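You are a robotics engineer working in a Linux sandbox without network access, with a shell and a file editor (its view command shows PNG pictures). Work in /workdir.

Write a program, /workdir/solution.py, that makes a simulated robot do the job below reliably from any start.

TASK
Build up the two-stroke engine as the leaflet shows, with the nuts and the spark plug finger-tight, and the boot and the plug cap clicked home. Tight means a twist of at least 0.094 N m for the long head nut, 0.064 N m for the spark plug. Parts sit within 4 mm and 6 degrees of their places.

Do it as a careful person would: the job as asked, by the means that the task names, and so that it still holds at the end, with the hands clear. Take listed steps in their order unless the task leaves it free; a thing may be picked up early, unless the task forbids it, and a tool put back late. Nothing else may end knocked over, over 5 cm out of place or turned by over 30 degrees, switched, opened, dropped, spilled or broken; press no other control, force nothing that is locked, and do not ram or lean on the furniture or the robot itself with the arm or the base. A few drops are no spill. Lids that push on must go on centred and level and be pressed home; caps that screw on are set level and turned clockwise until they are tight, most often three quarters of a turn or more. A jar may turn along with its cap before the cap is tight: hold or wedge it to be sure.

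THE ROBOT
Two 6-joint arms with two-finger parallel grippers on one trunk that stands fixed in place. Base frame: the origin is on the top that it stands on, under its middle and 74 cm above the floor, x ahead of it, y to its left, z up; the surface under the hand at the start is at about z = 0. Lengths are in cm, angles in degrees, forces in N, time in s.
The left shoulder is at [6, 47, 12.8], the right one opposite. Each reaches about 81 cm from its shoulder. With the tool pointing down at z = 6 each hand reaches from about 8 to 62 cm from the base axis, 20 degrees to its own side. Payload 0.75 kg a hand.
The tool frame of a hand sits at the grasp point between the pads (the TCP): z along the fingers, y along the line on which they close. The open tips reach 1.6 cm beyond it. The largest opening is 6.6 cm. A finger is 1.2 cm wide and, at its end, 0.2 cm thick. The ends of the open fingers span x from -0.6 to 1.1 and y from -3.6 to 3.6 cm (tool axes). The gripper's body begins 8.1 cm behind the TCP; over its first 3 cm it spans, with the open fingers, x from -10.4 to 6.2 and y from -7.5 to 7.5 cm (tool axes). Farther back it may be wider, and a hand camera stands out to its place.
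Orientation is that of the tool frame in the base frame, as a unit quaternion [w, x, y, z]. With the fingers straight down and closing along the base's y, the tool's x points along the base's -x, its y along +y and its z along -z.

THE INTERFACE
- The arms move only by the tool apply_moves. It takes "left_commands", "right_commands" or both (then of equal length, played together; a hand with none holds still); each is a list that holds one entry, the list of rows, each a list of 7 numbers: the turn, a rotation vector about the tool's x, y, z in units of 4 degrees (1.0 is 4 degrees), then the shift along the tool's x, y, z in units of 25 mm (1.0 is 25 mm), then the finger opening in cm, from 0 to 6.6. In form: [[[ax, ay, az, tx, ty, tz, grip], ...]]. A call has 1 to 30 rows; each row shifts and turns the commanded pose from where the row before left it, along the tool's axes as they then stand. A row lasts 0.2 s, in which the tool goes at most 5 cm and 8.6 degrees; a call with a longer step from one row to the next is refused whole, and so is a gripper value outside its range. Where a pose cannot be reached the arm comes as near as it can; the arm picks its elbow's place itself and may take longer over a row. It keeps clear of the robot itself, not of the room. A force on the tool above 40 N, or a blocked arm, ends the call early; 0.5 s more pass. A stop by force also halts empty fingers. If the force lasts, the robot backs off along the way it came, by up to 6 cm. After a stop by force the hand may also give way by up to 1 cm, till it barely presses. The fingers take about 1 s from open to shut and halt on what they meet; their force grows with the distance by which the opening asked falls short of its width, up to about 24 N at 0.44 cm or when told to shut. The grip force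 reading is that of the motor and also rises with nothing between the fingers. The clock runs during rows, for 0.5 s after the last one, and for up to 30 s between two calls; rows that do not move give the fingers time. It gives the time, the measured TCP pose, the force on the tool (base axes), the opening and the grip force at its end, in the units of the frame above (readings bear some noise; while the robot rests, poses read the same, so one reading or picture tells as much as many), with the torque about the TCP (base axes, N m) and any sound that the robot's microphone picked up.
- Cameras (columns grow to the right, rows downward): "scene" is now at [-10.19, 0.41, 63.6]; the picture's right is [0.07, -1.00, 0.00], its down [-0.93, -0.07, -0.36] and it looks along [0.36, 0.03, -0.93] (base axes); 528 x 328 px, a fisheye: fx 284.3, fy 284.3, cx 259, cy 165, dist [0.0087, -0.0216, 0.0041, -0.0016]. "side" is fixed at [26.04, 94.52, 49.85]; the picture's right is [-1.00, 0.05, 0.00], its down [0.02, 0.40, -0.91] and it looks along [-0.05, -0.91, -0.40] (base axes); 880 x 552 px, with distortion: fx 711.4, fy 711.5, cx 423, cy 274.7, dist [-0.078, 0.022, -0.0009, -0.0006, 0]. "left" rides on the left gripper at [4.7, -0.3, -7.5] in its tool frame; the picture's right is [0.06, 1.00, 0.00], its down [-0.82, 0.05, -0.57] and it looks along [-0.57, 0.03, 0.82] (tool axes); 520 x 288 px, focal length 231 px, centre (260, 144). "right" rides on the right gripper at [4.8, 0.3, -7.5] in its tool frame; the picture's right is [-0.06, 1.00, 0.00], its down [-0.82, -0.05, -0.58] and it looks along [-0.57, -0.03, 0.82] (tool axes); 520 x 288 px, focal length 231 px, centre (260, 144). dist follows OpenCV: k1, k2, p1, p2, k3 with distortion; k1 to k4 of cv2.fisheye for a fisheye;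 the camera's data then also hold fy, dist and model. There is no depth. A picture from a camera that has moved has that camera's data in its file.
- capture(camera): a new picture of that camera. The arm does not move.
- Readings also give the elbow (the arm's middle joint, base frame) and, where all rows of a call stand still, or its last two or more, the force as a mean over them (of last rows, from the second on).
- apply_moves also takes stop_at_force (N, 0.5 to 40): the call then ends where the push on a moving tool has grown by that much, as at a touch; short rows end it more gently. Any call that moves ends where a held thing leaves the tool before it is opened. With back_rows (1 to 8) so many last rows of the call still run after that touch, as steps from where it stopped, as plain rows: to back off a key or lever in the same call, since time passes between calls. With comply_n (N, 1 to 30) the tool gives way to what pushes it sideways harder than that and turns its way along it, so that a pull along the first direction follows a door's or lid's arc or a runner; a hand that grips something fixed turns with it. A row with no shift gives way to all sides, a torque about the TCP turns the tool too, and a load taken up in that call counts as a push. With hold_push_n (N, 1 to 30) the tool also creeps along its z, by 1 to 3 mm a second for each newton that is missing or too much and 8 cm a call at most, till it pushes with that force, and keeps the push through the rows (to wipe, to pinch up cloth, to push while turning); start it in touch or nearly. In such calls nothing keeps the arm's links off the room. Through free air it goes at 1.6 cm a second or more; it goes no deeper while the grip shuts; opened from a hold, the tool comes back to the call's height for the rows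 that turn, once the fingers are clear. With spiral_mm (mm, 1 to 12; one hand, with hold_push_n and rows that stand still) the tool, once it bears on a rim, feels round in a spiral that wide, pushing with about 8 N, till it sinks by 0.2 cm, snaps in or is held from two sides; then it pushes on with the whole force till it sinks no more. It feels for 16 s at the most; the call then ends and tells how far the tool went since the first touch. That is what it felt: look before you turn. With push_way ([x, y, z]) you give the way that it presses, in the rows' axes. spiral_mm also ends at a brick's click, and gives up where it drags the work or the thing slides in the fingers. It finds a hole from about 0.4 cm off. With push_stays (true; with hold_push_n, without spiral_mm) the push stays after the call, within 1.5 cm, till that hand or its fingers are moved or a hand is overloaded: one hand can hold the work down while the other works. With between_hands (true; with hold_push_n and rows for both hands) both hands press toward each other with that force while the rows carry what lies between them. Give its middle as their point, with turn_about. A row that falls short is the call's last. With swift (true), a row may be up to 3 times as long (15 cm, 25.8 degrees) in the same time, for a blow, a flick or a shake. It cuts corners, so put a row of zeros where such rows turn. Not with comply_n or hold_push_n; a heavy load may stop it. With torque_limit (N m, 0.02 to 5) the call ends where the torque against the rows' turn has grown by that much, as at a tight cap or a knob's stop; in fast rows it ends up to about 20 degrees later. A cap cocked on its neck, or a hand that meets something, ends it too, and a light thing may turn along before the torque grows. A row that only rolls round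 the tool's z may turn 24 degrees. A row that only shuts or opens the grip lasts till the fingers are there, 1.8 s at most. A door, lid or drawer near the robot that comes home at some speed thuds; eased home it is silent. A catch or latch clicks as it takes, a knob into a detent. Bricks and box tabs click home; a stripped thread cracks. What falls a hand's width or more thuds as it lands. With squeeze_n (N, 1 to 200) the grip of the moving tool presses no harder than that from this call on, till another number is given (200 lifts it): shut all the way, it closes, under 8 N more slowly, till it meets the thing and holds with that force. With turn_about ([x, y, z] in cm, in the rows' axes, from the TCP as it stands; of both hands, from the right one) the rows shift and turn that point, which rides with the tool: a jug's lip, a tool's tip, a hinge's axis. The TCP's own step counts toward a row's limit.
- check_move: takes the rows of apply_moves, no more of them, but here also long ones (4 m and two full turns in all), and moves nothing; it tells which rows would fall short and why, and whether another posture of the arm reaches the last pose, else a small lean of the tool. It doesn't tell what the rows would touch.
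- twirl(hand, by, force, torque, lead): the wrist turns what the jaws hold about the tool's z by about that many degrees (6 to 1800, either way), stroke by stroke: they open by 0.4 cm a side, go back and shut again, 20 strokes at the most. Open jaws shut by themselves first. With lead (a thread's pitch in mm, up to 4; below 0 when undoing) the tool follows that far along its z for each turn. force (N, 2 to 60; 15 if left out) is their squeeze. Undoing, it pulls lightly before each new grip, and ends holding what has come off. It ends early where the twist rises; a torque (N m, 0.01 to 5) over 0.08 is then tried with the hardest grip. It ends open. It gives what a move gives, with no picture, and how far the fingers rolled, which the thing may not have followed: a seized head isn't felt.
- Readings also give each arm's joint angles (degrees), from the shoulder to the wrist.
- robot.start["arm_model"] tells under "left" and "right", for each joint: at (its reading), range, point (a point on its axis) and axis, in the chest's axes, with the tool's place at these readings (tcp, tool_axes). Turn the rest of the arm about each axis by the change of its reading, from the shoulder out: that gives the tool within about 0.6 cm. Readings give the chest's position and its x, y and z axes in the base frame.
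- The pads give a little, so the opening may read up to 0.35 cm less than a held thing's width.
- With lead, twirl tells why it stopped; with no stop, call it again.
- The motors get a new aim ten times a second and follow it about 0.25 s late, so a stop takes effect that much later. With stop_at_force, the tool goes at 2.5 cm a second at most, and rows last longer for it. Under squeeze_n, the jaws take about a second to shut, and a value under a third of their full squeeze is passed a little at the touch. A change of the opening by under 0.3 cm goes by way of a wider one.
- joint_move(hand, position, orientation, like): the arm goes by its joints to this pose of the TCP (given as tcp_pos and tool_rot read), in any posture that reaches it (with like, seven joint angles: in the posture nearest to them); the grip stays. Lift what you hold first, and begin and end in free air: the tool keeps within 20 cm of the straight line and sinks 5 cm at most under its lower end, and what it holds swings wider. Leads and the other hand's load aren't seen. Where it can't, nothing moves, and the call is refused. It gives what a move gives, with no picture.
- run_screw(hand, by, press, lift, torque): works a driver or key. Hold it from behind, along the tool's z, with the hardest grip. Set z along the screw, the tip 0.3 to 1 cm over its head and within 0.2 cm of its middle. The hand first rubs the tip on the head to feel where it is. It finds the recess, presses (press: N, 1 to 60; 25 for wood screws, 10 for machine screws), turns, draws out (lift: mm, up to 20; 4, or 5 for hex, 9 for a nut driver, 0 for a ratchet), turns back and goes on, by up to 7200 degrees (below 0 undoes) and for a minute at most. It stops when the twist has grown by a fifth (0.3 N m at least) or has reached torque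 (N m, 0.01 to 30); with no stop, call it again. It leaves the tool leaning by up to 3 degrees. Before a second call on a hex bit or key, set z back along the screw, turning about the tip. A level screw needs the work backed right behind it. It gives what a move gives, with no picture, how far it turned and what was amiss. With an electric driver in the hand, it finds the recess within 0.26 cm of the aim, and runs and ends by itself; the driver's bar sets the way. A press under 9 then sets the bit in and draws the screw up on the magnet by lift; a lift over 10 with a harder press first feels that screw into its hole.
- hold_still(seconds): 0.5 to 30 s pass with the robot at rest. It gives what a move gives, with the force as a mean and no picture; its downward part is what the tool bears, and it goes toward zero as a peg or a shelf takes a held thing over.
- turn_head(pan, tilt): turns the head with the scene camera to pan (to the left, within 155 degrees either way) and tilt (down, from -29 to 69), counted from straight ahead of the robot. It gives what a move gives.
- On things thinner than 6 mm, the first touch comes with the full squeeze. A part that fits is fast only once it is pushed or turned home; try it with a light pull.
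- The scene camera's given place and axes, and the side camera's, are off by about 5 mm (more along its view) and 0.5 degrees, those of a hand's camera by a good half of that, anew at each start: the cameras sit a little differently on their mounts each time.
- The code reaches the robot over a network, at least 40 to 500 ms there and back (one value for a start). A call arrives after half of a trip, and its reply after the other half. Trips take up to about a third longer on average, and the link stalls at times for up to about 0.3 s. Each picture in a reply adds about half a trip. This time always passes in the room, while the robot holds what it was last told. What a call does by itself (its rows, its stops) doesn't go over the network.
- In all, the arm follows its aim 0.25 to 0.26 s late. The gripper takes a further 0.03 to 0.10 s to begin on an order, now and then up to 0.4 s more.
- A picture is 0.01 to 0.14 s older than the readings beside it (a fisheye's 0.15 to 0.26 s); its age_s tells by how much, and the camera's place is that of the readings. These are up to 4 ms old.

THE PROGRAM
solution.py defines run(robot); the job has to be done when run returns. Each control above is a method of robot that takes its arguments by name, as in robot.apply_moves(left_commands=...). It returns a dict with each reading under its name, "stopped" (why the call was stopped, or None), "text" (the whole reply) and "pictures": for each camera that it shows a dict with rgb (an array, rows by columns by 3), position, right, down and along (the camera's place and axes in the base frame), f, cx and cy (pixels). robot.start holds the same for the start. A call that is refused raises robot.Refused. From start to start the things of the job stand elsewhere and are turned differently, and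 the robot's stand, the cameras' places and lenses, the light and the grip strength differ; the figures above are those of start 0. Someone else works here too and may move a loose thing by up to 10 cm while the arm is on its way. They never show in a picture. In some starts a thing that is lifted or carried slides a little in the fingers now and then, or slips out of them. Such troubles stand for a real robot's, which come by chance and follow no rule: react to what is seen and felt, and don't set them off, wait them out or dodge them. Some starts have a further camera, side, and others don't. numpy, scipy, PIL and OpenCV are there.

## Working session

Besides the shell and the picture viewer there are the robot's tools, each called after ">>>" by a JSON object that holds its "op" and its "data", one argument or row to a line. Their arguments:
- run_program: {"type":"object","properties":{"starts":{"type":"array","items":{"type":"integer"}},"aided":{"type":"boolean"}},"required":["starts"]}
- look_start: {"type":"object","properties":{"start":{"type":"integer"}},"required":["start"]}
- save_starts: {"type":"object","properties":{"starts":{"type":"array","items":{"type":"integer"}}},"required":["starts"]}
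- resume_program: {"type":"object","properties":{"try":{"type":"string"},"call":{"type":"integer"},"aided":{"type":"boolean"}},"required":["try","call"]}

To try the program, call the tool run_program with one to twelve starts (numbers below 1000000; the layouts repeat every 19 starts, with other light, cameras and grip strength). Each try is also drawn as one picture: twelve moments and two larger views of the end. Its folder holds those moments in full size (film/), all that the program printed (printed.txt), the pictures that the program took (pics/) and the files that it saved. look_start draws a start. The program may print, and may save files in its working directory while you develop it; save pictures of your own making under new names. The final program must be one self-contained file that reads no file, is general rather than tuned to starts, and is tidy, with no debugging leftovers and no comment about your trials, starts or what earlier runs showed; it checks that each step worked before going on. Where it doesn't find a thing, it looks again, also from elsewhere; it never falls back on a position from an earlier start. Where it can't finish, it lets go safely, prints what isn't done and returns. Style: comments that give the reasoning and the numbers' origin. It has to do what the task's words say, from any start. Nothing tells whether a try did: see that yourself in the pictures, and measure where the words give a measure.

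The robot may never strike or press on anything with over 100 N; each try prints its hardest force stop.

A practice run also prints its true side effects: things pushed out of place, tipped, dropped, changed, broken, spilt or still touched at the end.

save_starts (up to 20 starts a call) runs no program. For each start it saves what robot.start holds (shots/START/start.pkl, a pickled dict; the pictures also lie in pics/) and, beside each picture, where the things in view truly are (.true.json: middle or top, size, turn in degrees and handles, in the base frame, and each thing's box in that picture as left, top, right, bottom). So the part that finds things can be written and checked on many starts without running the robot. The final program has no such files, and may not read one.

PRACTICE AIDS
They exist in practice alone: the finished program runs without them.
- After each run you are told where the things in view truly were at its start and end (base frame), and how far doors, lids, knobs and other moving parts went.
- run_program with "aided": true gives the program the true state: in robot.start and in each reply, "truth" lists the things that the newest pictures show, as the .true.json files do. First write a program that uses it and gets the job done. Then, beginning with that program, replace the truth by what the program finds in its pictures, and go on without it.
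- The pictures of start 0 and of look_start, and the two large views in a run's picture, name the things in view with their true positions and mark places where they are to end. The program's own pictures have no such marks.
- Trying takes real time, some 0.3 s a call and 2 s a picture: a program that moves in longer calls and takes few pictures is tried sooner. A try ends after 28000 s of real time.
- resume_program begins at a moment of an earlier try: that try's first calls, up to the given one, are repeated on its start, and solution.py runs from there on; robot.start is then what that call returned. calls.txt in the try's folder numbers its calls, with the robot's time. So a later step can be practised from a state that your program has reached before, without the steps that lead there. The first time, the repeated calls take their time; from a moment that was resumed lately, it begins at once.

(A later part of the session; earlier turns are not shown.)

```bash
cd /workdir; cat src/h_parts.py
```

```text
# ======================================================================================
# Finding the parts: whatever differs in colour from the table and the mat is tried against
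# each part's silhouettes in each way that it can lie, and the best are fitted by their edges.
# ======================================================================================

def hue(rgb):
    """Colour without brightness. It is a logarithm, so a camera's colour cast only shifts it."""
    logs = np.log(np.asarray(rgb, np.float32) + 8)
    return logs - logs.mean(-1, keepdims=True)


# The things' hues, less that of grey.
PAINTS = {paint: np.float32([red, -red - blue, blue]) for paint, (red, blue) in {
    "grey": (0, 0), "blue": (-0.34, 0.37), "red": (0.74, -0.46), "green": (-0.17, -0.05), "copper": (0.42, -0.46),
    "brass": (0.25, -0.39), "wood": (0.2, -0.23), "mat": (-0.16, 0.07)}.items()}


@functools.cache
def ways_to_lie(name):
    """The distinct rotations, but for a turn about the vertical, in which a part can lie, each
    with the degrees that it takes to tip it over. Standing as in the engine comes first."""
    faces = []
    for normal, tip in sorted(SHAPES[name].faces(), key=lambda face: face[0][2] > -0.999):
        if tip > 3 and all(angle(turn(yaw * Z) @ normal, other) > 12 for other, _ in faces for yaw in KINDS[name].turns):
            faces.append((normal, tip))
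    return [(swing(normal, -Z), tip) for normal, tip in faces]


def lying(scene, shape, R, at):
    """The pose in which a shape turned by R has its middle over at and touches the mat or table."""
    T = pose(at, R) @ pose(-shape.middle)
    return raised(T, scene.floor(at) - place(T, shape.points)[:, 2].min())


class Finder:
    """Looks for parts in some views, where they show things that aren't known yet."""

    def __init__(self, scene, views):
        self.scene, self.views, self.hue, self.odd = scene, views, {}, {}
        self.doubts = []    # places that need a closer look, each with the part that was taken to be there
        for view in views:
            view.T = scene.bench.T @ view.on_bench
            self.odd[view] = np.ones(view.size[::-1], np.float32)
            for shape, T in view.fingers:
                self.odd[view] *= 1 - cv2.dilate(view.cover(shape, T), None, iterations=3)
        self.explain(HOLDERS, scene.bench.T)
        self.explain(MAST, np.eye(4))
        for arm in scene.arms:
            self.explain(ARM_BASE, pose(arm.shoulder * (1, 1, 0)))
        scattered = [t for t in scene.things if t.name in SCATTERED and not t.built_in]
        for thing in scene.things:
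            if thing not in (scene.bench, *scattered):
                self.explain(thing.shape, thing.T)
        for view in views:
            self.compare(view)
        for thing in scattered:
            # Where the bare table shows in place of a part, the part has been moved.
            pixels = np.concatenate([self.odd[v][v.cover(thing.shape, inv(v.T) @ thing.T) > 0] for v in views])
            if pixels.sum() < -0.6 * len(pixels) - 30:
                say('  gone',thing.name,pixels.mean())
                scene.things.remove(thing)
            else:
                self.explain(thing.shape, thing.T)

    def compare(self, view):
        """Rate each pixel: 1 where it is unlike the mat or table that it should show, -1 where it
        is like it, and 0 where there is no telling. Each picture gives its own usual colours."""
        rays = view.rays(np.stack(np.meshgrid(*map(np.arange, view.size)), -1)) @ view.on_bench[:3, :3].T
        low, high = (view.on_bench[:2, 3] + rays[..., :2] * (view.on_bench[2, 3] - z) / np.maximum(-rays[..., 2:], 1e-3)
                     for z in (0, MAT_HIGH[2]))
        on_mat = [((p > MAT_LOW[:2]) & (p < MAT_HIGH[:2])).all(-1) for p in (low, high)]
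        rgb = cv2.GaussianBlur(view.rgb.astype(np.float32), (0, 0), 0.7)
        hues, light, odd, cast = hue(rgb), rgb.mean(2), np.zeros_like(self.odd[view]), 0
        for paint, area in (("mat", on_mat[1]), ("wood", (np.abs(low) < TABLE).all(-1) & ~on_mat[0] & ~on_mat[1])):
            area = (cv2.erode(area.astype(np.uint8), None) > 0) & (self.odd[view] > 0)
            if area.sum() > 500:
                usual, bright = np.median(hues[area], 0), np.median(light[area])
                cast = usual - PAINTS[paint]
                away = length(hues[area] - usual) / length(PAINTS[paint])
                # Steel mirrors the colour of what it stands on, but darker than its surroundings.
                around = cv2.medianBlur(np.where(area, light, bright).astype(np.uint8), 41)[area] + 1.0
                # Wood grain and stains stray a third of the way to grey, and a fifth in brightness.
                odd[area] = np.max([(away - 0.5) / 0.2, (0.73 - light[area] / around) / 0.1,
                                    (0.35 - light[area] / bright) / 0.1], 0).clip(-1, 1)
        self.hue[view], self.odd[view] = hues - cast, odd

    def explain(self, shape, T):
        for view in self.views:
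            self.odd[view] *= 1 - cv2.dilate(view.cover(shape, inv(view.T) @ T), None, iterations=2)

    def seeds(self, odd, radius, count):
        """Places where all views agree that there is something about so big."""
        spacing = 0.4
        p = table_points(self.scene, spacing)[0]
        shape, filled = (len(np.unique(p[:, 0])), -1), 0
        for height in (0, 0.7, 1.4):
            votes = np.zeros((2, len(p)))
            for view in self.views:
                Q = place(inv(view.T), p + height * Z)
                vote = sample(odd[view], view.project(Q))[:, 0] * (Q[:, 2] > 1) * np.minimum(1, 40 / length(Q))
                votes += vote.clip(0), -vote.clip(None, 0)
            filled = filled + np.clip((votes[0] - 1.5 * votes[1] - 0.6) / (votes.sum(0) + 0.5), 0, 1)
        filled = cv2.GaussianBlur(filled.reshape(shape), (0, 0), 0.35 * radius / spacing)
        peaks = (filled == cv2.dilate(filled, None, iterations=int(0.8 * radius / spacing) + 1)) & (filled > 0.15)
        return p[peaks.ravel()][np.argsort(-filled[peaks])[:count]]

    def best_views(self, at, radius):
        """Up to five views that show the place large and from different sides."""
        points, merit, chosen = at + np.array([(x, y, 0.5) for x, y in ring(radius / 2, 8)]), {}, []
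        for view in self.views:
            lines = sight_lines(self.scene, view, view.T, view.fingers, points, 90, 0.35)
            merit[view] = lines.any(1).mean() ** 2 / length(at - view.T[:3, 3])
        while len(chosen) < 5 and max(merit.values()) > 0.004:
            chosen.append(max(merit, key=merit.get))
            for view in merit:
                merit[view] *= min(1, 0.4 + angle(view.T[:3, 3] - at, chosen[-1].T[:3, 3] - at) / 40) * (view not in chosen)
        return chosen

    def silhouettes(self, name, odd, at, views):
        """Poses near at, for each way to lie and each turn, with the cm2 of odd pixels that each
        accounts for, less those of the usual ones that it would hide. The best come first."""
        shape, half, poses = SHAPES[name], 14, []
        # Only a look at its end tells which way up a nut stands; that is left till it is gripped.
        for R in (R for R, _ in ways_to_lie(name) if name != "nut" or R[2, 2] > -0.9):
            yaws = range(0, 360 // len(KINDS[name].turns) if abs(R[2, 2]) > 0.999 else 360, 15)
            poses += [lying(self.scene, shape, turn(yaw * Z) @ R, at) for yaw in yaws]
        steps = np.linspace(-1, 1, 13) * (0.5 * shape.radius + 0.5)
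        shifts = np.array([(x, y, self.scene.floor(at + (x, y, 0)) - self.scene.floor(at)) for x in steps for y in steps])
        areas, grid = 0, np.stack(np.meshgrid(*[np.arange(-half, half + 1)] * 2), -1).reshape(-1, 2)
        for view in views:
            # The silhouettes are drawn small, in cells of so many pixels.
            C, middle = inv(view.T), at + 0.6 * shape.radius * Z
            centre, Q = view.project(place(C, middle)), place(C, middle)
            cell = 1.25 * shape.radius / half * view.f[0] / Q[2]
            masks = np.zeros((len(poses), 2 * half + 1, 2 * half + 1), np.float32)
            for solid in shape.solids:
                corners = (view.project(np.array([place(C @ T, solid.points) for T in poses])) - centre) / cell + half
                for mask, points in zip(masks, np.int32(8 * corners)):
                    cv2.fillConvexPoly(mask, cv2.convexHull(points), 1, shift=3)
            windows = sample(cv2.GaussianBlur(odd[view], (0, 0), 0.4 * cell), view.project(place(C, middle + shifts))[:, None] + cell * grid)
            areas = areas + masks.reshape(len(poses), -1) @ windows[..., 0].T * (cell * length(Q) / view.f[0]) ** 2 / len(views)
        return sorted(((area.max(), pose(shifts[area.argmax()]) @ T) for area, T in zip(areas, poses)), key=lambda entry: -entry[0])

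    def fit(self, shape, T, views):
        """Fit a shape by its edges, starting from T. Returns the share of them found, and the pose."""
        scene, points = self.scene, place(T, shape.skin(0.5))
        others = [(t.shape, t.T) for t in scene.things if t is not scene.bench
                  and length(t.middle - T[:3, 3]) < 2 * t.shape.radius + 6] + [(HOLDERS, scene.bench.T)]
        # On the mat's edge, or against something else, a part may be tilted.
        uneven = np.ptp([scene.floor(points + d) for d in 0.8 * np.array([X, -X, Y, -Y])]) > 0 or any(
            cKDTree(place(To, other.skin(0.5))).query(points)[0].min() < 0.6 for other, To in others)
        doubt = spread(0.25 + 0.05 * shape.radius, 9 if uneven else 1.5, 0.5 if uneven else 0.1, 8)
        doubt = pivoted(doubt, T[:3, :3] @ shape.middle)
        rough, information = Outlines(views, shape, T, others, 70), np.linalg.inv(doubt)
        starts = search(lambda d, blur: rough.score(many_nudged(T, d), blur), doubt, 1200 if uneven else 400, 2, (2, 1.2, 0.7))
        fine = Outlines(views, shape, nudged(T, starts[0]), others, 250)
        fits = [nudged(T, refine(fine, T, d, information, (2, 1.5))[0]) for d in starts]
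        return max(((float(fine.score(fit, 0.7)), fit) for fit in fits), key=lambda entry: entry[0])

    def painted(self, view, paint):
        """The view's ratings, with the odd pixels of another paint counting against."""
        odd = self.odd[view].copy()
        gaps = {other: length(self.hue[view][odd > 0] - PAINTS[other]) for other in PAINTS}
        own = np.min([gaps[like] for like in ((paint, "wood", "mat") if paint == "grey" else (paint,))], 0)
        odd[odd > 0] *= np.where(own < np.min(list(gaps.values()), 0) + 0.1, 1, -0.3)
        return odd

    def best_pose(self, name, poses, views):
        """Fit the best two turns of each way to lie. Returns the best fit's merit and pose."""
        tried = []
        for area, T in poses:
            alike = [other for _, _, other in tried if angle(T[2, :3], other[2, :3]) < 10]
            if area > 0.7 * poses[0][0] and len(alike) < 2 + (name == "barrel") and len(tried) < 9 and all(
                    min(length(rotvec(other[:3, :3] @ turn(yaw * Z) @ T[:3, :3].T)) for yaw in KINDS[name].turns) > 35
                    and (T[2, 2] ** 2 > 0.5 or angle(T[:3, 2], other[:3, 2]) > 35) for other in alike):
                score, fit = self.fit(SHAPES[name], T, views)
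                # Parts are seldom upside down, and some look nearly the same that way.
                tried.append((score + 0.2 * (area / poses[0][0] - 1) + 0.05 * min(fit[2, 2], 0), fit, T))
        return max(tried, key=lambda entry: entry[0])[:2]

    def find(self, name, count):
        """Up to so many parts of that name, which are added to the scene."""
        shape, candidates, fits, things = SHAPES[name], [], [], []
        odd = {view: self.painted(view, shape.solids[0].paint) for view in self.views}
        usual = ConvexHull(shape.points).area / 4    # a convex body's mean silhouette
        for at in self.seeds(odd, shape.radius, count + 3):
            views = self.best_views(at, shape.radius)
            if len(views) > 1:
                candidates.append((self.silhouettes(name, odd, at, views), views))
        for poses, views in sorted(candidates, key=lambda entry: -entry[0][0][0]):
            fill = min(poses[0][0] / usual, 1)
            if fill > 0.15 and sum(merit > 0.3 + 0.3 * fill for merit, *_ in fits) < count:
                score, T = self.best_pose(name, poses, views)
                fits.append((score + 0.3 * fill * (score > 0.1), T, sum(length((v.T - T)[:3, 3]) < 27 for v in views) > 1))
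                say('  seed',name,place(T,shape.middle),'tilt',round(angle(T[:3,2],Z)),len(views),'fill %.2f score %.2f'%(fill,score),fits[-1][2])
        for merit, T, close in sorted(fits, key=lambda entry: -entry[0]):
            # Two things cannot be in one place.
            taken = any(t.shape.holds(place(inv(t.T) @ T, shape.middle)) for t in self.scene.things if t is not self.scene.bench)
            if len(things) < count and not taken:
                if merit > 0.3:
                    things.append(self.scene.add(name, shape, T, pivoted(spread(0.2, 3, 0.2, 4), T[:3, :3] @ shape.middle)))
                    self.explain(shape, T)
                # A clear find has a merit of 0.55 to 0.9; what doesn't stand upright is easily misread.
                if not close and (merit < 0.55 or T[2, 2] < 0.9):
                    self.doubts.append((place(T, shape.middle), things[-1] if merit > 0.3 else None))
        return things


def find_parts(scene, views, name=None):
    """Find those of the scattered parts that aren't known, and one of the given name, looking
    closer wherever there is doubt. Returns the views with the closer ones added."""
    for last in (False, False, False, True):
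        finder = Finder(scene, views)
        missing = Counter(SCATTERED) - Counter(t.name for t in scene.things)
        if name and not loose_parts(scene, name):
            missing[name] = max(missing[name], 1)
        for entry in missing.items():
            finder.find(*entry)
        if last or not finder.doubts:
            return views
        for at, _ in sorted(finder.doubts, key=lambda doubt: doubt[0][1]):
            views = survey(scene, at + np.c_[ring(1.5, 6), np.zeros(6)], views, 2, 18, 2)
        scene.things = [t for t in scene.things if t not in [thing for _, thing in finder.doubts]]


def loose_parts(scene, name):
    return [t for t in scene.things if t.name == name and not t.built_in]


def take_stock(scene):
    """Find the engine, calibrate both arms on it and find the parts."""
    for arm in scene.arms:
        arm.sync()
        arm.line(arm.parking, 4)
    views = [find_engine(scene)]
    # These are only expected; like all parts they are looked at before they are gripped.
    for name, at in HELD_READY:
        scene.add(name, SHAPES[name], scene.bench.T @ pose(at), spread(0.3, 0.5, 0.05, 2))
    for arm in scene.arms:
        views += calibrate(scene, arm)
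    scene.margin = 1.5
    points, free = table_points(scene, 3.0)
    find_parts(scene, survey(scene, points[free], views))


def seek(scene, name, near=None):
    """Look afresh for a part: round the place near first, then all over the table, at last from lower down."""
    (points, free), views = table_points(scene, 2.5), []
    for radius, distance, most in ((14, 30, 4), (np.inf, 33, 9), (np.inf, 23, 16))[near is None:]:
        around = free if near is None else free & (length((points - near)[:, :2]) < radius)
        views = survey(scene, points[around], views, 3, distance, most) if around.any() else views
        views = find_parts(scene, views, name) if views else views
        if loose_parts(scene, name):
            return
    raise Trouble("it is nowhere to be seen")


def make_out(scene, arm, part, slack, enough):
    """Look at a part from where the arm is and, if that doesn't bear it out, from two more sides.
    Returns the view that does, or None."""
    rim = place(part.T, np.c_[ring(part.shape.high[0], 6), np.full(6, part.shape.high[2] + 0.2)])
    for arm in itertools.chain([arm] * bool(arm), tour(scene, rim, sides=2, distance=20, most=2)):
        view = scene.look(arm, {part: pivoted(slack, part.T[:3, :3] @ part.shape.middle)})
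        say('  make_out',part.name,round(view.scores[part],2),part.middle,tru(part))
        if view.scores[part] > enough:
            return view
    return None


def right_way_round(view, nut):
    """A nut is open at one end only. If the view shows an end, see whether it has a dark hole
    in its middle, and turn the nut's pose round if that is not as believed."""
    line = unit(place(inv(nut.T), view.T[:3, 3]) - nut.shape.middle)
    if abs(line[2]) > 0.7:
        end = nut.shape.high[2] * (line[2] > 0)
        inner, outer = (np.median(sample(view.tone, view.project(place(inv(view.T) @ nut.T, np.c_[ring(r), np.full(24, end)]))))
                        for r in (0.15, 0.48))
        say('  nut end',line[2].round(2),inner,outer)
        if (inner < 0.85 * outer) == (line[2] > 0):
            nut.value = nut.T @ pose(2 * nut.shape.middle, turn(180 * X))
```

```bash
cd /workdir; cat src/i_hands.py
```

```text
# ======================================================================================
# Choosing a grip. It must do both where the part lies and at its seat; if none does, the
# part is first set down in another way or place, and gripped anew.
# ======================================================================================

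def grip_poses(height, closings, leans):
    """The tool in a part's frame, for each direction for the jaws to close in and each lean about it."""
    T = np.tile(pose(height * Z), (len(closings), len(leans), 1, 1))
    T[..., :3, :3] = about(Z, np.array(closings)[:, None] - 90) @ about(Y, np.array(leans)) @ DOWN
    return T.reshape(-1, 4, 4) @ pose(-PINCH)


def grips_on(part):
    """All grips on a part, and its width in each. On a round part one of them closes level."""
    level = bearing(np.cross(part.T[2, :3], Z))
    sets = [(grip_poses(height, np.array(closings) + level * (closings is ROUND), range(-180, 180, 5)), width)
            for height, width, closings in KINDS[part.name].grips]
    return np.vstack([grips for grips, _ in sets]), np.concatenate([np.full(len(grips), width) for grips, width in sets])


def backed(T, distance):
    """The tool drawn back half upward and half along its fingers."""
    T = np.array(T)
    T[..., :3, 3] += distance * unit(Z - T[..., :3, 2])
    return T


def screwed(T, axis, degrees):
    """T turned clockwise about the vertical through the point axis."""
    return pose(axis, turn(-degrees * Z)) @ pose(-axis) @ T


def tips_lift(scene, T):
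    """How far the tool must be raised for the closed fingertips to stay 2 mm over the mat or table."""
    tips = np.array([(x, y, 1.6) for x in (-0.11, 0.87) for y in (-0.5, 0.5)]) @ np.swapaxes(T[..., :3, :3], -1, -2)
    tips = tips + T[..., None, :3, 3]
    return np.maximum(scene.floor(tips) + 0.2 - tips[..., 2], 0).max(-1)


class Site:
    """Poses that a part may have at its seat or else on the table, and what it costs each arm to hold it
    in each of them by each grip. At first only reach counts; check() adds what the hand would come near."""

    def __init__(self, scene, rooms, part, poses, grips, widths, seated=False):
        self.rooms, self.part, self.poses, self.seated, kind = rooms, part, poses, seated, KINDS[part.name]
        upward = np.einsum("ni,gij->ngj", poses[:, 2, :3], grips[:, :3, :3])
        usable = (upward[..., 2] < (0.2 if seated else -0.4)) & (np.abs(upward[..., 1]) < 0.4)
        n, g = np.nonzero(usable)
        # With a round part many pairs of pose and grip come to the same; they share one entry.
        marks = ((poses[n] @ grips[g]).reshape(-1, 16) @ scene.rng.normal(size=16)).round(10)
        _, first, entries = np.unique(marks, return_index=True, return_inverse=True)
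        self.entry = np.full(usable.shape, -1)
        self.entry[n, g], n, g = entries, n[first], g[first]
        tools, upward, self.widths = poses[n] @ grips[g], upward[n, g], widths[g]
        if seated:
            # The camera looks along the part's axis at a lean of 29 degrees, which shows best where it
            # is sideways. A slim part should be seen a little from the side, too, to show its tilt.
            lean, slim = np.degrees(np.arctan2(upward[:, 0], -upward[:, 2])), part.shape.high[2] > 2.5 * part.shape.high[0]
            cost = np.abs(np.abs(lean - 29) - (15 if slim else 4)) / 12 + np.maximum(np.abs(lean) - 60, 0) / 5
            low = raised(tools, kind.let_go)
            self.way = [low, backed(low, 3), raised(tools, kind.entry + 1.5), raised(tools, (kind.entry + kind.let_go) / 2)]
            self.way += [screwed(low, poses[0, :3, 3], FIRST_TURN + 5)] * bool(kind.pitch)
        else:
            lift = tips_lift(scene, tools)
            tools[:, 2, 3] += lift
            cost = np.where(lift < 0.56, 5 * lift + 8 * (lift > 0.3) + 6 * np.abs(upward[:, 1]), np.inf)
            self.way = [tools, backed(tools, 1), backed(tools, 3), backed(tools, 6), raised(tools, 5)]
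        # After a mishap chance has a say, so that the next try is a different one.
        self.cost = np.full((2, len(tools) + 1), np.inf)
        for costs, arm in zip(self.cost, scene.arms):
            q = arm.joints(self.way)
            spare = leeway(q).min(0) * (np.ptp(q, axis=0).max(-1) < 90)
            costs[:-1] = np.where(spare > 0.5, cost + 8 / np.clip(spare, 0.5, 20) + scene.mishaps * scene.rng.random(len(tools)), np.inf)
        self.openings = {}

    def costs(self):
        """By arm, pose and grip."""
        return self.cost[:, self.entry]

    def check(self, a, n, g):
        """Add the cost of the narrowest gap for one arm, pose and grip. Returns the whole cost."""
        k, room = self.entry[n, g], self.rooms[a]
        if (a, k) not in self.openings:
            tools = np.array([way[k] for way in self.way])
            q = room.arm.joints(tools)

            def gap(opening):
                hand = hand_at(opening)
                own = [self.part.shape.tree.query(place(inv(self.poses[n]) @ T, hand[:, :3]), distance_upper_bound=1.2)[0] - hand[:, 3]
                       for T in ([raised(tools[0], -KINDS[self.part.name].let_go)] if self.seated else tools[:3])]
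                # The part itself and its seat are known more exactly than the rest.
                return round(min(np.min(own) + 0.3, room.clearance(q, opening, enough=0.6).min() + 0.2 * self.seated, 0.6), 1)
            openings = np.unique(np.minimum(self.widths[k] + np.array((0.8, 1.3) if self.seated else (1.0, 2.4)), WIDE))
            widest, self.openings[a, k] = max((gap(opening), opening) for opening in openings)
            self.cost[a, k] += 8 * (0.6 - widest) if widest > 0.05 else np.inf
        return self.cost[a, k]

    def opening(self, a, n, g):
        return self.openings[a, self.entry[n, g]]


def resting_places(scene, room, part):
    """Poses in which the part lies firmly on level, free spots, and a cost for how easily each tips."""
    (p, free), reach = table_points(scene, 3.0), part.shape.radius
    free &= np.ptp([scene.floor(p + d) for d in (reach + 1.5) * np.array([X, -X, Y, -Y])], axis=0) == 0
    gaps = room.tree.query(p + Z)[0] * free * (np.abs(p[:, :2] - (28, 0)) < (16, 44)).all(1)
    order = np.argsort(3 * scene.rng.random(len(p)) - np.minimum(gaps, reach + 9))
    spots = thinned(p[order[gaps[order] > reach + 2.5]] * (1, 1, 0), 20)[:7]
    options = [(lying(scene, part.shape, turn(yaw * Z) @ R, at), 20 / tip)
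               for R, tip in ways_to_lie(part.name) if tip > 7 for yaw in range(0, 360, 30) for at in spots]
    return [np.array(column) for column in zip(*options)]


@dataclass
class Move:
    arm: Arm
    grip: np.ndarray    # the tool in the part's frame
    width: float
    goal: np.ndarray    # the part's pose at the end
    final: bool         # whether that is its seat
    take: float         # the jaws' openings before and after
    leave: float


def plan_move(scene, part, seat, regrip=False):
    """The best next move for a part that lies somewhere or is held. With regrip it is to be set down."""
    kind, rooms = KINDS[part.name], [Room(scene, arm, [part], True) for arm in scene.arms]
    site = functools.partial(Site, scene, rooms, part)
    ends = np.array([spun(seat, yaw) for yaw in (ROUND if kind.pitch else kind.turns)])
    grips, widths = (inv(part.value)[None], np.array([part.hand.width])) if part.hand else grips_on(part)
    here = None if part.hand else site(part.T[None], grips, widths)
    holding = np.where([arm is part.hand for arm in scene.arms], 0, np.inf)[:, None, None]

    def cheapest(there, after):
        """The cost and move from here to there. after() gives what each pose costs from there on, and
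        a function that checks this for one pose. Only what looks cheapest so far gets checked."""
        best, patience = (np.inf, None), 600
        while patience > 0:
            onward, check_onward = after()
            total = (here.costs() if here else holding) + there.costs() + onward[:, None]
            a, n, g = np.unravel_index(total.argmin(), total.shape)
            if total[a, n, g] >= best[0] - 0.4:
                break
            cost = here.check(a, 0, g) if here else 0
            cost += there.check(a, n, g) if cost < np.inf else 0
            cost += check_onward(n) if cost < np.inf else 0
            if cost < best[0]:
                best = cost, Move(scene.arms[a], grips[g], widths[g], there.poses[n], there.seated,
                                  here and here.opening(a, 0, g), there.opening(a, n, g))
            patience -= 10 if best[1] else 1
        return best
    end = site(ends, grips, widths, True)
    options = [] if regrip else [cheapest(end, lambda: (np.zeros(len(ends)), lambda n: 0))]
    if regrip or options[0][0] > 12:
        poses, unsteady = resting_places(scene, rooms[0], part)
        stage = again = site(poses, grips, widths)
        if part.hand:
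            again, end = site(poses, *grips_on(part)), site(ends, *grips_on(part), True)
        # Where even the next grip would not reach the seat, it is best to get the part more upright.
        detour = 30 + np.degrees(np.arccos(poses[:, 2, 2].clip(-1, 1))) / 6

        def after():
            finish = end.costs()
            second = again.costs() + finish.min(1, keepdims=True)

            def check(n):
                a, g = np.unravel_index(second[:, n].argmin(), second[:, n].shape)
                cost = again.check(a, n, g) + end.check(a, finish[a, :, g].argmin(), g) if second[a, n, g] < np.inf else np.inf
                return min(cost, detour[n]) + unsteady[n] + 6
            return np.minimum(second.min((0, 2)), detour) + unsteady + 6, check
        options.append(cheapest(stage, after))
    move = min(options, key=lambda option: option[0])[1]
    if move is None:
        raise Trouble("no grip can be found")
    say('plan',part.name,move.arm.side,[round(o[0],1) for o in options],'lean %.0f'%np.degrees(np.arctan2(move.grip[2,0],-move.grip[2,2])),'final',move.final,move.take,move.leave,'' if move.final else (move.goal[:3,3],round(angle(move.goal[:3,2],Z))))
    return move


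# ======================================================================================
# Picking a part up and setting it down.
# ======================================================================================

def approach(scene, part, move):
    """Bring the open hand close over the part, looking twice. False if the part turns out to lie
    differently, so that the grip must be chosen anew."""
    arm, planned = move.arm, part.T @ move.grip
    arm.grip = move.take
    scene.go(arm, backed(planned, 6))
    for last in (False, True):
        q = arm.q
        # From so close a part shows 45 % or more of its outline, and an empty place under 30 %.
        view = make_out(scene, arm, part, spread(0.6, 3, 0.2, 10), 0.15 if part.made_sure else 0.35)
        if view is None:
            scene.things.remove(part)
            raise Trouble("it is not where it was")
        if part.name == "nut" and last:
            right_way_round(view, part)
        change = offset(part.T @ move.grip, planned)
        if travel(q, arm.q) > 1 or length(change[:3]) > 0.6 or length(change[3:]) > 7:
            part.made_sure = True
            return False
        if not last:
            arm.line(backed(part.T @ move.grip, 2), 1.2)
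    return True


def pick(scene, part, move, height):
    """Close the hand that stands over the part on it, and lift it by height."""
    arm, T = move.arm, part.T @ move.grip
    T, part.made_sure = raised(T, tips_lift(scene, T)), False
    arm.line(raised(T, 0.3), 0.7)
    arm.settle(T, PINCH, (0.08, 0.08, 0.06 if part.shape.high[2] < 1 else 0.12, 1, 1, 1))
    if place(part.T, part.shape.points)[:, 2].max() < scene.floor(part.middle) + 0.6:
        # A flat part on the table can only be had with the fingertips on the table.
        arm.line(raised(T, -0.4), 0.3, push=down(1))
    arm.grip = 0
    arm.send([arm.aim] * 3)
    say('  width',arm.width,arm.reply[arm.side+'_grasp_force'],'of',move.width,arm.gap(T,PINCH))
    # The pads give by up to 0.35 cm.
    if not -0.4 < arm.width - move.width < 0.25:
        raise Trouble(f"the jaws closed to {arm.width} cm")
    # The jaws have centred the part and turned it square to the pads.
    held = inv(arm.tool()) @ part.T
    pinch = held @ move.grip @ pose(PINCH)
    held = pose(pinch[:3, 3] * (1, 0, 1), swing(pinch[:3, 1], Y)) @ pose(-pinch[:3, 3]) @ held
    part.reset(held, pivoted(np.diag([0.08, 0.03, 0.08, 0.8, 1.5, 0.8]) ** 2, PINCH - held[:3, 3]))
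    part.hand, part.clicked, arm.load = arm, False, part
    arm.line(raised(arm.tool(), height), 0.8)
    watch(scene, part)


def watch(scene, part):
    """Look at the held part, which tells whether it has slid in the fingers. Returns its score."""
    if part.hand.width < 0.4:
        raise Trouble("it has slipped out")
    score = scene.look(part.hand).scores[part]
    say('  in hand',round(score,2),part.middle,round(angle(part.T[:3,2],Z),1),tru(part),'w',part.hand.width)
    return score


def let_go(scene, part, T, doubt, opening):
    """Ease off, open the jaws and draw back. The part is expected to end at T."""
    arm = part.hand
    arm.follow([arm.q], push=down(0))
    arm.load, arm.grip, part.hand = None, opening, None
    part.reset(T, pivoted(doubt, T[:3, :3] @ part.shape.middle))
    arm.follow([arm.q], push=down(0))
    arm.line(backed(arm.tool(), 3), 0.8)


def set_down(scene, part, move):
    """Put the held part on the table, pressing just enough to be sure that it is there."""
    arm = part.hand

    def tool(height):
        T = move.goal @ inv(part.value)
        return raised(T, tips_lift(scene, T) + height)
    scene.go(arm, tool(4), 3)
    watch(scene, part)
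    arm.line(tool(0.6), 0.7)
    arm.settle(tool(0.5), PINCH, (0.4, 0.4, 0.2, 1, 1, 3), 3)
    arm.line(tool(-0.25), 0.25, push=down(1))
    let_go(scene, part, pose((part.T - move.goal)[:3, 3] * (1, 1, 0)) @ move.goal, spread(0.2, 2, 0.1, 3), move.leave)
    v=scene.look(arm, {part: pivoted(spread(0.5, 3, 0.2, 8), part.T[:3, :3] @ part.shape.middle)})
    say('  set down',round(v.scores[part],2),part.middle,round(angle(part.T[:3,2],Z),1),tru(part,4))


def over_seat(part, seat):
    return length((part.T - seat)[:2, 3]) < 2.5 and (part.T - seat)[2, 3] > -1.5


def fetch(scene, part, seat, regrip):
    """Get the part into a hand by a grip that will do at its seat. Returns that last move."""
    for _ in range(12):
        regrip = regrip and part.hand is not None
        move = plan_move(scene, part, seat, regrip)
        if part.hand and move.final:
            return move
        if part.hand:
            set_down(scene, part, move)
        elif approach(scene, part, move):
            # A part that sits badly at its seat has to come off the studs again.
            pick(scene, part, move, max((seat - part.T)[2, 3] + KINDS[part.name].entry + 1.5, 1) if over_seat(part, seat) else 5)
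    raise Trouble("it cannot be got into a useful grip")
```

```bash
cd /workdir; cat src/j_mating.py src/k_run.py; cat dev/harness.py dev/mk.sh dev/m.py
```

```text
# ======================================================================================
# Building a part in. The holes leave under a millimetre of play, about as much as the hand
# misses by, so a part is offered gently, and offered again if it does not go in.
# ======================================================================================

FIRST_TURN = 40    # degrees that a thread is started by before the hand lets go


class Mating:
    """Brings a held part onto its seat. seat() gives that pose, which gets better with each look."""

    def __init__(self, scene, part, seat, move):
        self.scene, self.part, self.arm, self.kind = scene, part, part.hand, KINDS[part.name]
        self.seat, self.turn, self.opening = seat, inv(seat()) @ move.goal, move.leave
        self.aside = np.zeros(6)
        self.tolerance = np.array([self.kind.play / 2] * 2 + [0.12, 0.8, 0.8, 0.5 if len(self.kind.turns) < 3 else 4])

    def tool(self, height):
        return nudged(raised(self.seat() @ self.turn, height), self.aside) @ inv(self.part.value)

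    def height(self):
        return (self.part.T - self.seat())[2, 3]

    def aim(self, height, failures):
        """Hold the part just over height. After two failures the aim spirals out from the middle."""
        radius = 0.035 * max(failures - 1, 0)
        self.aside = radius * np.r_[turn(137.5 * failures * Z)[:, 0], 0, 0, 4 * (-1) ** failures]
        e=self.arm.settle(self.tool(height + 0.3), self.part.value[:3, 3], self.tolerance)
        say('  aim',failures,-e)

    def dip(self, height, push):
        """A short way down, by as few joints as will do."""
        self.arm.step(self.tool(height), self.part.value[:3, 3], self.tolerance * (1, 1, 2, 1.5, 1.5, 1.5), push=down(push))

    def lift_off(self, height, failures):
        self.arm.line(self.tool(height + 0.4), 0.5, push=down(0))
        if failures % 2 == 0 or self.kind.pitch:
            self.part.loosen(spread(0.03, 1))
            watch(self.scene, self.part)

    def lower(self):
        """Down to where the part is let go; wherever it is held up on the way, it is offered anew."""
        kind, level, held_up, failures = self.kind, self.kind.entry, True, 0
        while failures < 14:
            if held_up:
                self.aim(level, failures)
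            # The arm presses with about 8 N for each cm that it falls short, so it goes in short stages.
            bottom = max(level - (0.5 if held_up else 1.7), kind.let_go)
            for push in (0, min(2 + failures / 2, 8)):
                if held_up:
                    self.dip(bottom, push)
                else:
                    self.arm.line(self.tool(bottom), 0.5, push=down(push))
                say('  lower',round(bottom,2),push,offset(self.part.T,self.seat()@self.turn))
                if self.height() < bottom + 0.2:
                    break
            level, held_up = min(self.height(), kind.entry), self.height() >= bottom + 0.2
            # If it keeps stopping just short, that is the seat and the height is misjudged.
            if self.part.clicked or level < kind.let_go + min(0.2 + 0.1 * failures, 0.5, (kind.entry - kind.let_go) / 2.5):
                return
            if held_up:
                failures += 1
                self.lift_off(level, failures)
            else:
                self.aside = np.zeros(6)
        raise Trouble("it does not go on")

    def click(self):
        """Press ever harder till the click is heard; that takes 3 to 10 N."""
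        for push in (4, 7, 10, 14, 18):
            if not self.part.clicked:
                self.arm.line(self.tool(min(self.height(), 0.1) - 0.3), 0.5, push=down(push))
                say('  press',push,offset(self.part.T,self.seat()@self.turn),self.part.clicked)
        if not self.part.clicked:
            raise Trouble("it does not click home")

    def start_thread(self):
        """Set the part on, turn it a little, and try with a light pull whether the thread has caught."""
        arm, kind = self.arm, self.kind
        for failures in range(8):
            self.aim(kind.entry, failures)
            self.dip(kind.let_go - 0.3, 3)
            say('  set on',offset(self.part.T,self.seat()@self.turn))
            if self.height() < kind.let_go + 0.5:
                turns = np.linspace(0, FIRST_TURN, 9)[1:]
                arm.follow(arm.joints([screwed(arm.tool(), self.part.T[:3, 3], a) for a in turns]), push=down(4))
                before = self.height()
                arm.line(raised(arm.tool(), 0.5), 0.25, push=down(0))
                say('  pulled',round(before,2),round(self.height()-before,2))
                if self.height() < before + 0.22:
                    self.part.turned = FIRST_TURN
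                    return
            self.lift_off(kind.entry, failures)
        raise Trouble("its thread does not catch")

    def run(self):
        scene, part, kind = self.scene, self.part, self.kind
        scene.go(self.arm, self.tool(kind.entry + 1.5), 3)
        score = watch(scene, part)
        self.arm.line(self.tool(kind.entry + 0.5), 0.5)
        part.loosen(spread(0.02, 0.3))
        if max(score, watch(scene, part)) < 0.25:
            raise Trouble("how it lies in the fingers cannot be made out")
        if kind.pitch:
            self.start_thread()
            T = raised(spun(self.seat(), bearing((inv(self.seat()) @ part.T)[:, 0])), kind.let_go)
        else:
            self.lower()
            T = self.seat() @ self.turn
        if kind.clicks:
            self.click()
        part.built_in = True
        let_go(scene, part, T, spread(0.06, 0.5, 0.05, 1), self.opening)


def check_seated(scene, arm, part, seat):
    """See that a part sits at its seat, within three quarters of the task's 4 mm and 6 degrees."""
    kind = KINDS[part.name]
    view = make_out(scene, arm, part, spread(0.15, 3, 0.4, 15 if kind.pitch else 2), 0.3)
    gap, tilt = (part.T - seat())[:3, 3], angle(part.T[:3, 2], seat()[:3, 2])
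    say('  seated',gap,round(tilt,1),tru(part))
    if "gasket" in part.name and (arm or view):
        return    # it was let go on the studs; if it hangs on them, the next part takes it down
    if view is None and not (part.clicked or part.turned):
        scene.things.remove(part)
        raise Trouble("it is not at its seat")
    sits = length(gap[:2]) < 0.3 and abs(gap[2] - kind.let_go * bool(kind.pitch)) < 0.3 and tilt < 4.5
    if not (part.clicked or part.turned or sits and not kind.clicks):
        part.built_in = False
        raise Trouble("it does not sit right")


def plan_strokes(scene, part):
    """The arm and lean that can turn a part furthest at a stroke, and the directions of the jaws
    at that stroke's start and end."""
    (height, width, _), closings, best = KINDS[part.name].grips[0], np.arange(0, -360, -5), (0, None)

    def longest(fine, smooth):
        runs = [(next(n for n in range(73) if n == 72 or not fine[(i + n) % 72] or n and not smooth[(i + n) % 72]), i) for i in range(72)]
        return max(runs)

    def merit(count, lean):
        return (5 * count - 5) // 60 * 60 + 200 - 2.5 * abs(lean) + count / 10 + 20 * scene.mishaps * luck if count > 18 else 0
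    rooms = [Room(scene, arm, [part], True) for arm in scene.arms]
    for lean, room in itertools.product((0, -8, 8, -15, 15, -22, 22, -30, 30, -40, 40), rooms):
        tools, luck = pose(part.T[:3, 3]) @ grip_poses(height, closings, [lean]), scene.rng.random()
        q = room.arm.joints(tools)
        fine = (leeway(q) > 1) & (leeway(room.arm.joints(backed(tools, 2.5))) > -1)
        smooth = np.abs(q - np.roll(q, 1, 0)).max(1) < 25
        if merit(longest(fine, smooth)[0], lean) > best[0]:
            fine &= room.clearance(q, width + 1.4, enough=0.5) > 0.05
            count, i = longest(fine, smooth)
            if merit(count, lean) > best[0]:
                best = merit(count, lean), (room.arm, lean, closings[i], closings[i] - 5 * count + 5)
    if best[1] is None:
        raise Trouble("no arm can turn it")
    return best[1]


def screw_home(scene, part, seat):
    """Turn a nut or the plug clockwise, stroke by stroke, till it is tight. Most of the way goes quickly,
    in a grip so light that it would slip before it did harm; the end goes slowly, in the full grip."""
    kind = KINDS[part.name]
    (height, width, closings), needed = kind.grips[0], 360 * kind.let_go / kind.pitch
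    arm, lean, first, last = plan_strokes(scene, part)
    same, pace = 5 if closings is ROUND else 60, 21 - 0.4 * abs(lean)    # degrees: between like grips; a row
    say('screw',part.name,arm.side,lean,first,last)

    def tools(closings):
        over = kind.let_go * max(1 - part.turned / needed, 0)
        return pose(seat()[:3, 3] + over * Z) @ grip_poses(height, closings, [lean])

    def stroke(start, end, step, grip, push, **options):
        """The first row only works the jaws."""
        path = arm.joints(tools(np.linspace(start, end, 2 + int(abs(end - start) / step))[1:]))
        ways, arm.grip = np.sign(np.diff(path, axis=0, prepend=[arm.q])), grip
        return arm.send([arm.aim] + [q + arm.lead(q, way, down(push)) for q, way in zip(path, ways)], swift=True, **options)
    at = first - (first - bearing(part.T[:, 0]) - 30) % same
    arm.grip = width + 1.4
    scene.go(arm, backed(tools([at])[0], 2.5))
    scene.look(arm, {part: None})
    arm.line(raised(tools([at])[0], 0.2), 0.7)
    arm.settle(tools([at])[0], PINCH, np.array([0.08, 0.08, 0.15, 1, 1, 3]), 2)
    stops, free, most = 0, True, max(needed, part.turned) + 720
    while stops < 2:
        if part.turned > most:
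            raise Trouble("it does not get tight")
        if at - last < 30:
            at, back = at + (first - at) // same * same, at
            stroke(back, at, 1.2 * pace, width + 1.4, 0)
        # The twist rises by 0.015 N m a degree once the part is seated, and a stop comes 0.25 s late.
        # The second stop, at a crawl, makes sure of the first.
        quick = free and part.turned < needed - 200
        end, step = (at - (needed - 150 - part.turned), pace) if quick else (at - 30, 2) if stops else (last, 5)
        free = stroke(at, max(end, last), step, width - 0.3 if quick else 0, 3, torque_limit=1.4 * kind.tight)
        if not quick and arm.width < width - 0.4:
            part.turned = 0
            raise Trouble("the jaws find nothing to turn")
        moved = (at - bearing(arm.tool()[:, 1]) + 15) % 360 - 15
        at, part.turned, part.value = at - moved, part.turned + moved, spun(part.T, -moved)
        stops = 0 if free or quick else stops + 1
        say('  turn',quick,free,round(moved),round(part.turned),'w',arm.width,'T',arm.reply[arm.side+'_ft_torque'],tru(part))
    arm.follow([arm.q], push=down(0))
    arm.jaws(width + 1.4)
    arm.line(backed(arm.tool(), 2.5), 0.8)
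    part.reset(spun(seat(), bearing((inv(seat()) @ part.T)[:, 0])), spread(0.06, 0.5, 0.05, 8))
    # Tight after too few turns may mean a crossed thread, and then the part stands too high.
    seen = make_out(scene, arm, part, spread(0.1, 2, 0.3, 15), 0.3 if part.turned < 0.75 * needed else -1)
    say('  tight',round(part.turned),(part.T-seat())[:3,3],tru(part))
    if part.turned < 0.75 * needed and (seen is None or (part.T - seat())[2, 3] > 0.3):
        raise Trouble("it is stuck before it is home")


# ======================================================================================
# The job, in the leaflet's order.
# ======================================================================================

STEPS = ([(name, (0, 0)) for name in ("reed block", "boot", "green gasket", "barrel", "copper gasket", "head")]
         + [(name, stud) for name in ("washer", "nut") for stud in STUDS] + [("spark plug", (0, 0)), ("plug cap", (0, 0))])


def recover(scene, part, seat):
    """After a mishap, find out whether the part is still held, and draw the working hand clear."""
    scene.mishaps += 1
    reply = scene.robot.hold_still(seconds=1)
    for arm in scene.arms:
        arm.note(reply)
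        if arm.load and arm.width < 0.4:
            # What slips out over its seat has most likely slid down onto it.
            T, part.built_in = part.T, over_seat(part, seat())
            arm.load = part.hand = None
            part.reset(spun(seat(), bearing(T[:, 0])) if part.built_in else T, spread(0.1, 1, 0.1, 3))
            if not part.built_in:
                scene.things.remove(part)
        if arm.load and part.clicked:
            part.built_in = True
            let_go(scene, part, spun(seat(), bearing(part.T[:, 0])), spread(0.06, 0.5, 0.05, 1), arm.width + 1)
        elif arm.load:
            way_out = (seat() - part.T)[2, 3] + KINDS[part.name].entry + 1.5 if over_seat(part, seat()) else 6 - part.middle[2]
            arm.line(raised(arm.tool(), max(way_out, 0)), 0.5, push=down(0))
        elif not scene.parked(arm):
            arm.jaws(max(arm.width + 1.2, arm.grip))
            if Room(scene, arm).clearance(arm.q[None], arm.grip)[0] < 1.5:
                arm.line(backed(arm.tool(), 3), 0.8, push=down(0))


def build_in(scene, name, stud):
    """One step of the leaflet, tried up to eight times."""
    kind, part, scene.mishaps = KINDS[name], None, 0
    base = next(t for t in scene.things if t.name == kind.on)

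    def seat():
        # Nothing on the engine is tilted, so only the place is taken from the part below.
        return pose(place(base.T, np.add(kind.seat, (*stud, 0))), scene.crankcase.T[:3, :3])
    for attempt in range(8):
        try:
            if part not in scene.things:
                if not loose_parts(scene, name):
                    seek(scene, name, part and part.middle)
                part = loose_parts(scene, name)[0]
            arm = None
            if not part.built_in:
                # A fresh grip often helps, but flat parts are hard to get off the table again.
                move = fetch(scene, part, seat(), attempt % 2 == 0 and attempt > 0 and part.shape.high[2] > 1)
                arm = move.arm
                Mating(scene, part, seat, move).run()
            check_seated(scene, arm, part, seat)
            if kind.pitch:
                screw_home(scene, part, seat)
            return
        except Exception as trouble:    # also a refused call or a fit that breaks down: another try may do
            print(f"{name}: {trouble}")
            mishap(trouble)
            with contextlib.suppress(Trouble, scene.robot.Refused):
                recover(scene, part, seat)
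    raise Trouble(f"the {name} could not be built in")


def clear_away(scene):
    """Set down whatever is still held, and take the hands out of the way."""
    for arm in sorted(scene.arms, key=scene.parked):
        with contextlib.suppress(Trouble, scene.robot.Refused):
            if arm.load:
                set_down(scene, arm.load, plan_move(scene, arm.load, scene.crankcase.T, regrip=True))
            scene.park(arm)


def run(robot):
    scene, steps = Scene(robot), list(STEPS)
    try:
        take_stock(scene)
        while steps:
            build_in(scene, *steps[0])
            del steps[0]
        print("The engine is built up.")
    except (Trouble, robot.Refused) as trouble:
        print(f"Stopped, because {trouble}. Not built in: {', '.join(name for name, _ in steps)}.")
    if scene.crankcase:
        clear_away(scene)

# ---------------- development harness ----------------
import pickle, time, io, os
np.set_printoptions(suppress=True,linewidth=200,precision=2)
def _named():
    N={'CRANKCASE':CRANKCASE,'BENCH':BENCH,'LEAFLET':LEAFLET,'F-1':FINGERS[-1],'F1':FINGERS[1],'MAST':MAST,'HOLDERS':HOLDERS,'ARM_BASE':ARM_BASE}; N.update(SHAPES)
    N.update({'class '+k:v for k,v in globals().items() if isinstance(v,type) and v.__module__==Scene.__module__ and k not in('Spy',)})
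    N.update({'kind '+k:v for k,v in globals().get('KINDS',{}).items()})
    return N
def save(obj,f):
    ids={id(v):k for k,v in _named().items()}
    class P(pickle.Pickler):
        def persistent_id(s,o): return 'robot' if isinstance(o,Spy) else ids.get(id(o))
    with open(f,'wb') as h: P(h,2).dump(obj)
def load(f,robot=None):
    N=_named(); N['robot']=robot
    class U(pickle.Unpickler):
        def persistent_load(s,k): return N[k]
    return U(open(f,'rb')).load()
class Spy:
    def __init__(s,r): s.r=r; s.start=r.start; s.Refused=r.Refused; s.n=0; s.clock=0; s.truth=None; s.t0=time.time(); s.log=open('replies.txt','w'); globals()['LOG']=open('log.txt','w')
    def __getattr__(s,k):
        f=getattr(s.r,k)
        def g(**a):
            s.n+=1; r=f(**a); s.clock=r.get('clock',s.clock); s.truth=r.get('truth',s.truth); s.last=r
            if k!='capture':
                side=[h for h in('left','right') if h+'_commands' in a or a.get('hand')==h]
                lines=[l for l in r['text'].split('\n') if not l.startswith(('left_','right_','chest','head pan','clock','truth')) or any(l.startswith(h) for h in side)]
                s.log.write(f'{s.n} {k} t={s.clock} '+' | '.join(lines)[:900]+'\n'); s.log.flush()
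                odd=[l for l in lines if l and not l.startswith(("left_","right_")) and "joints allow" not in l and "stops so far" not in l]
                if odd: say('   ',' | '.join(odd)[:260])
            return r
        return g
SPY=[None]; NPIC=[0]
def say(*a):
    if SPY[0]: LOG.write(' '.join([f'[{SPY[0].n} {SPY[0].clock:.0f}s]',*map(str,a)]).replace('  ',' ').replace('  ',' ')+'\n'); LOG.flush()
    else: print(*a)
def _vstate(v): return {k:x for k,x in v.__dict__.items() if k in('rgb','f','centre','fisheye','T','on_bench','fingers','scores')}
def _vset(v,d):
    T=d['T']; p=dict(rgb=d['rgb'],f=d['f'][0],fy=d['f'][1],cx=d['centre'][0]+.5,cy=d['centre'][1]+.5,position=T[:3,3],right=T[:3,0],down=T[:3,1],along=T[:3,2])
    if d['fisheye'] is not None: p.update(model='fisheye',dist=d['fisheye'])
    v.__init__(p); v.__dict__.update(d)
View.__getstate__=_vstate; View.__setstate__=_vset
_study=Scene.study
def _study2(self,view,arm,*a,**k):
    if SPY[0] is None: return _study(self,view,arm,*a,**k)
    os.makedirs('dbg',exist_ok=True); n=SPY[0].n; lens=[x.lens for x in self.arms]
    for x in self.arms: x.lens=None
    save((self,arm,a,k,view),f'dbg/pre{n}.pkl')
    for x,l in zip(self.arms,lens): x.lens=l
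    _study(self,view,arm,*a,**k)
    C=inv(view.T); save(dict(items=[(t.shape,C@t.T) for t in self.things]+view.fingers,scores={t.name:s for t,s in view.scores.items() if s},truth=SPY[0].truth),f'dbg/post{n}.pkl')
Scene.study=_study2
def checkpoint(obj,label): save(obj,f'ck_{label}.pkl'); say('checkpoint',label)
def true_of(name,near=None):
    T=[t for t in SPY[0].truth or [] if name in t['name']]
    if near is not None: T=sorted(T,key=lambda t:np.linalg.norm(np.array(t['centre'])-near))[:1]
    return [(t['centre'],t['yaw'],t['tilt']) for t in T]
NAMES={'green base gasket':'green gasket','copper head gasket':'copper gasket','finned cylinder barrel':'barrel','cylinder head':'head','thick head washer':'washer','reed valve block':'reed block','long head nut':'nut','spark plug':'spark plug','red plug cap':'plug cap','rubber inlet boot':'boot'}
def tru(part,r=1.6):
    if SPY[0] is None: return ''
    return [(t['centre'],t['yaw'],t['tilt']) for t in SPY[0].truth or [] if NAMES.get(t['name'])==part.name and np.linalg.norm(t['centre']-part.middle)<r] or ''
def mishap(e):
    import traceback
    say('MISHAP',repr(e), traceback.format_exc() if not isinstance(e,Trouble) else [f.name for f in traceback.extract_tb(e.__traceback__)])
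if '_run' not in globals() and 'run' in globals():
    _run=run; _build_in=build_in; _take_stock=take_stock
    def build_in(scene,name,stud):
        say('=====',name,stud); _build_in(scene,name,stud); checkpoint(scene,f'{STEPS.index((name,stud))}')
    def take_stock(scene):
        _take_stock(scene); checkpoint(scene,'stock')
        for t in scene.things: say('stock',t.name,t.middle,round(angle(t.T[:3,2],Z)))
    def run(robot):
        robot=SPY[0]=Spy(robot); _run(robot); print('calls',robot.n,'clock',robot.clock)
#!/bin/bash
# mk.sh experiment.py : development build
cd /workdir; cat src/[a-z]_*.py dev/harness.py "$@" > solution.py; python -m py_compile solution.py && wc -l solution.py
# m.py layouts [seed] : run solution.py on the mock
import os,json,sys,traceback
os.environ['OMP_NUM_THREADS']=os.environ['OPENBLAS_NUM_THREADS']='1'
exec(compile(open('/workdir/solution.py').read(),'/workdir/solution.py','exec')); exec(compile(open('/workdir/dev/mock.py').read(),'mock','exec')); cv2.setNumThreads(1)
class Par: pass
for n in map(int,sys.argv[1].split(',')):
    os.system(f'rm -rf /workdir/runs/m_{n}'); os.makedirs(f'/workdir/runs/m_{n}'); os.chdir(f'/workdir/runs/m_{n}'); t0=time.time(); M=Mock(n,int(sys.argv[2]) if len(sys.argv)>2 else 0)
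    if len(sys.argv)>3: exec(sys.argv[3])
    try: run(M)
    except Exception: traceback.print_exc()
    print(M.verdict(),f'real={time.time()-t0:.0f}',flush=True)
```

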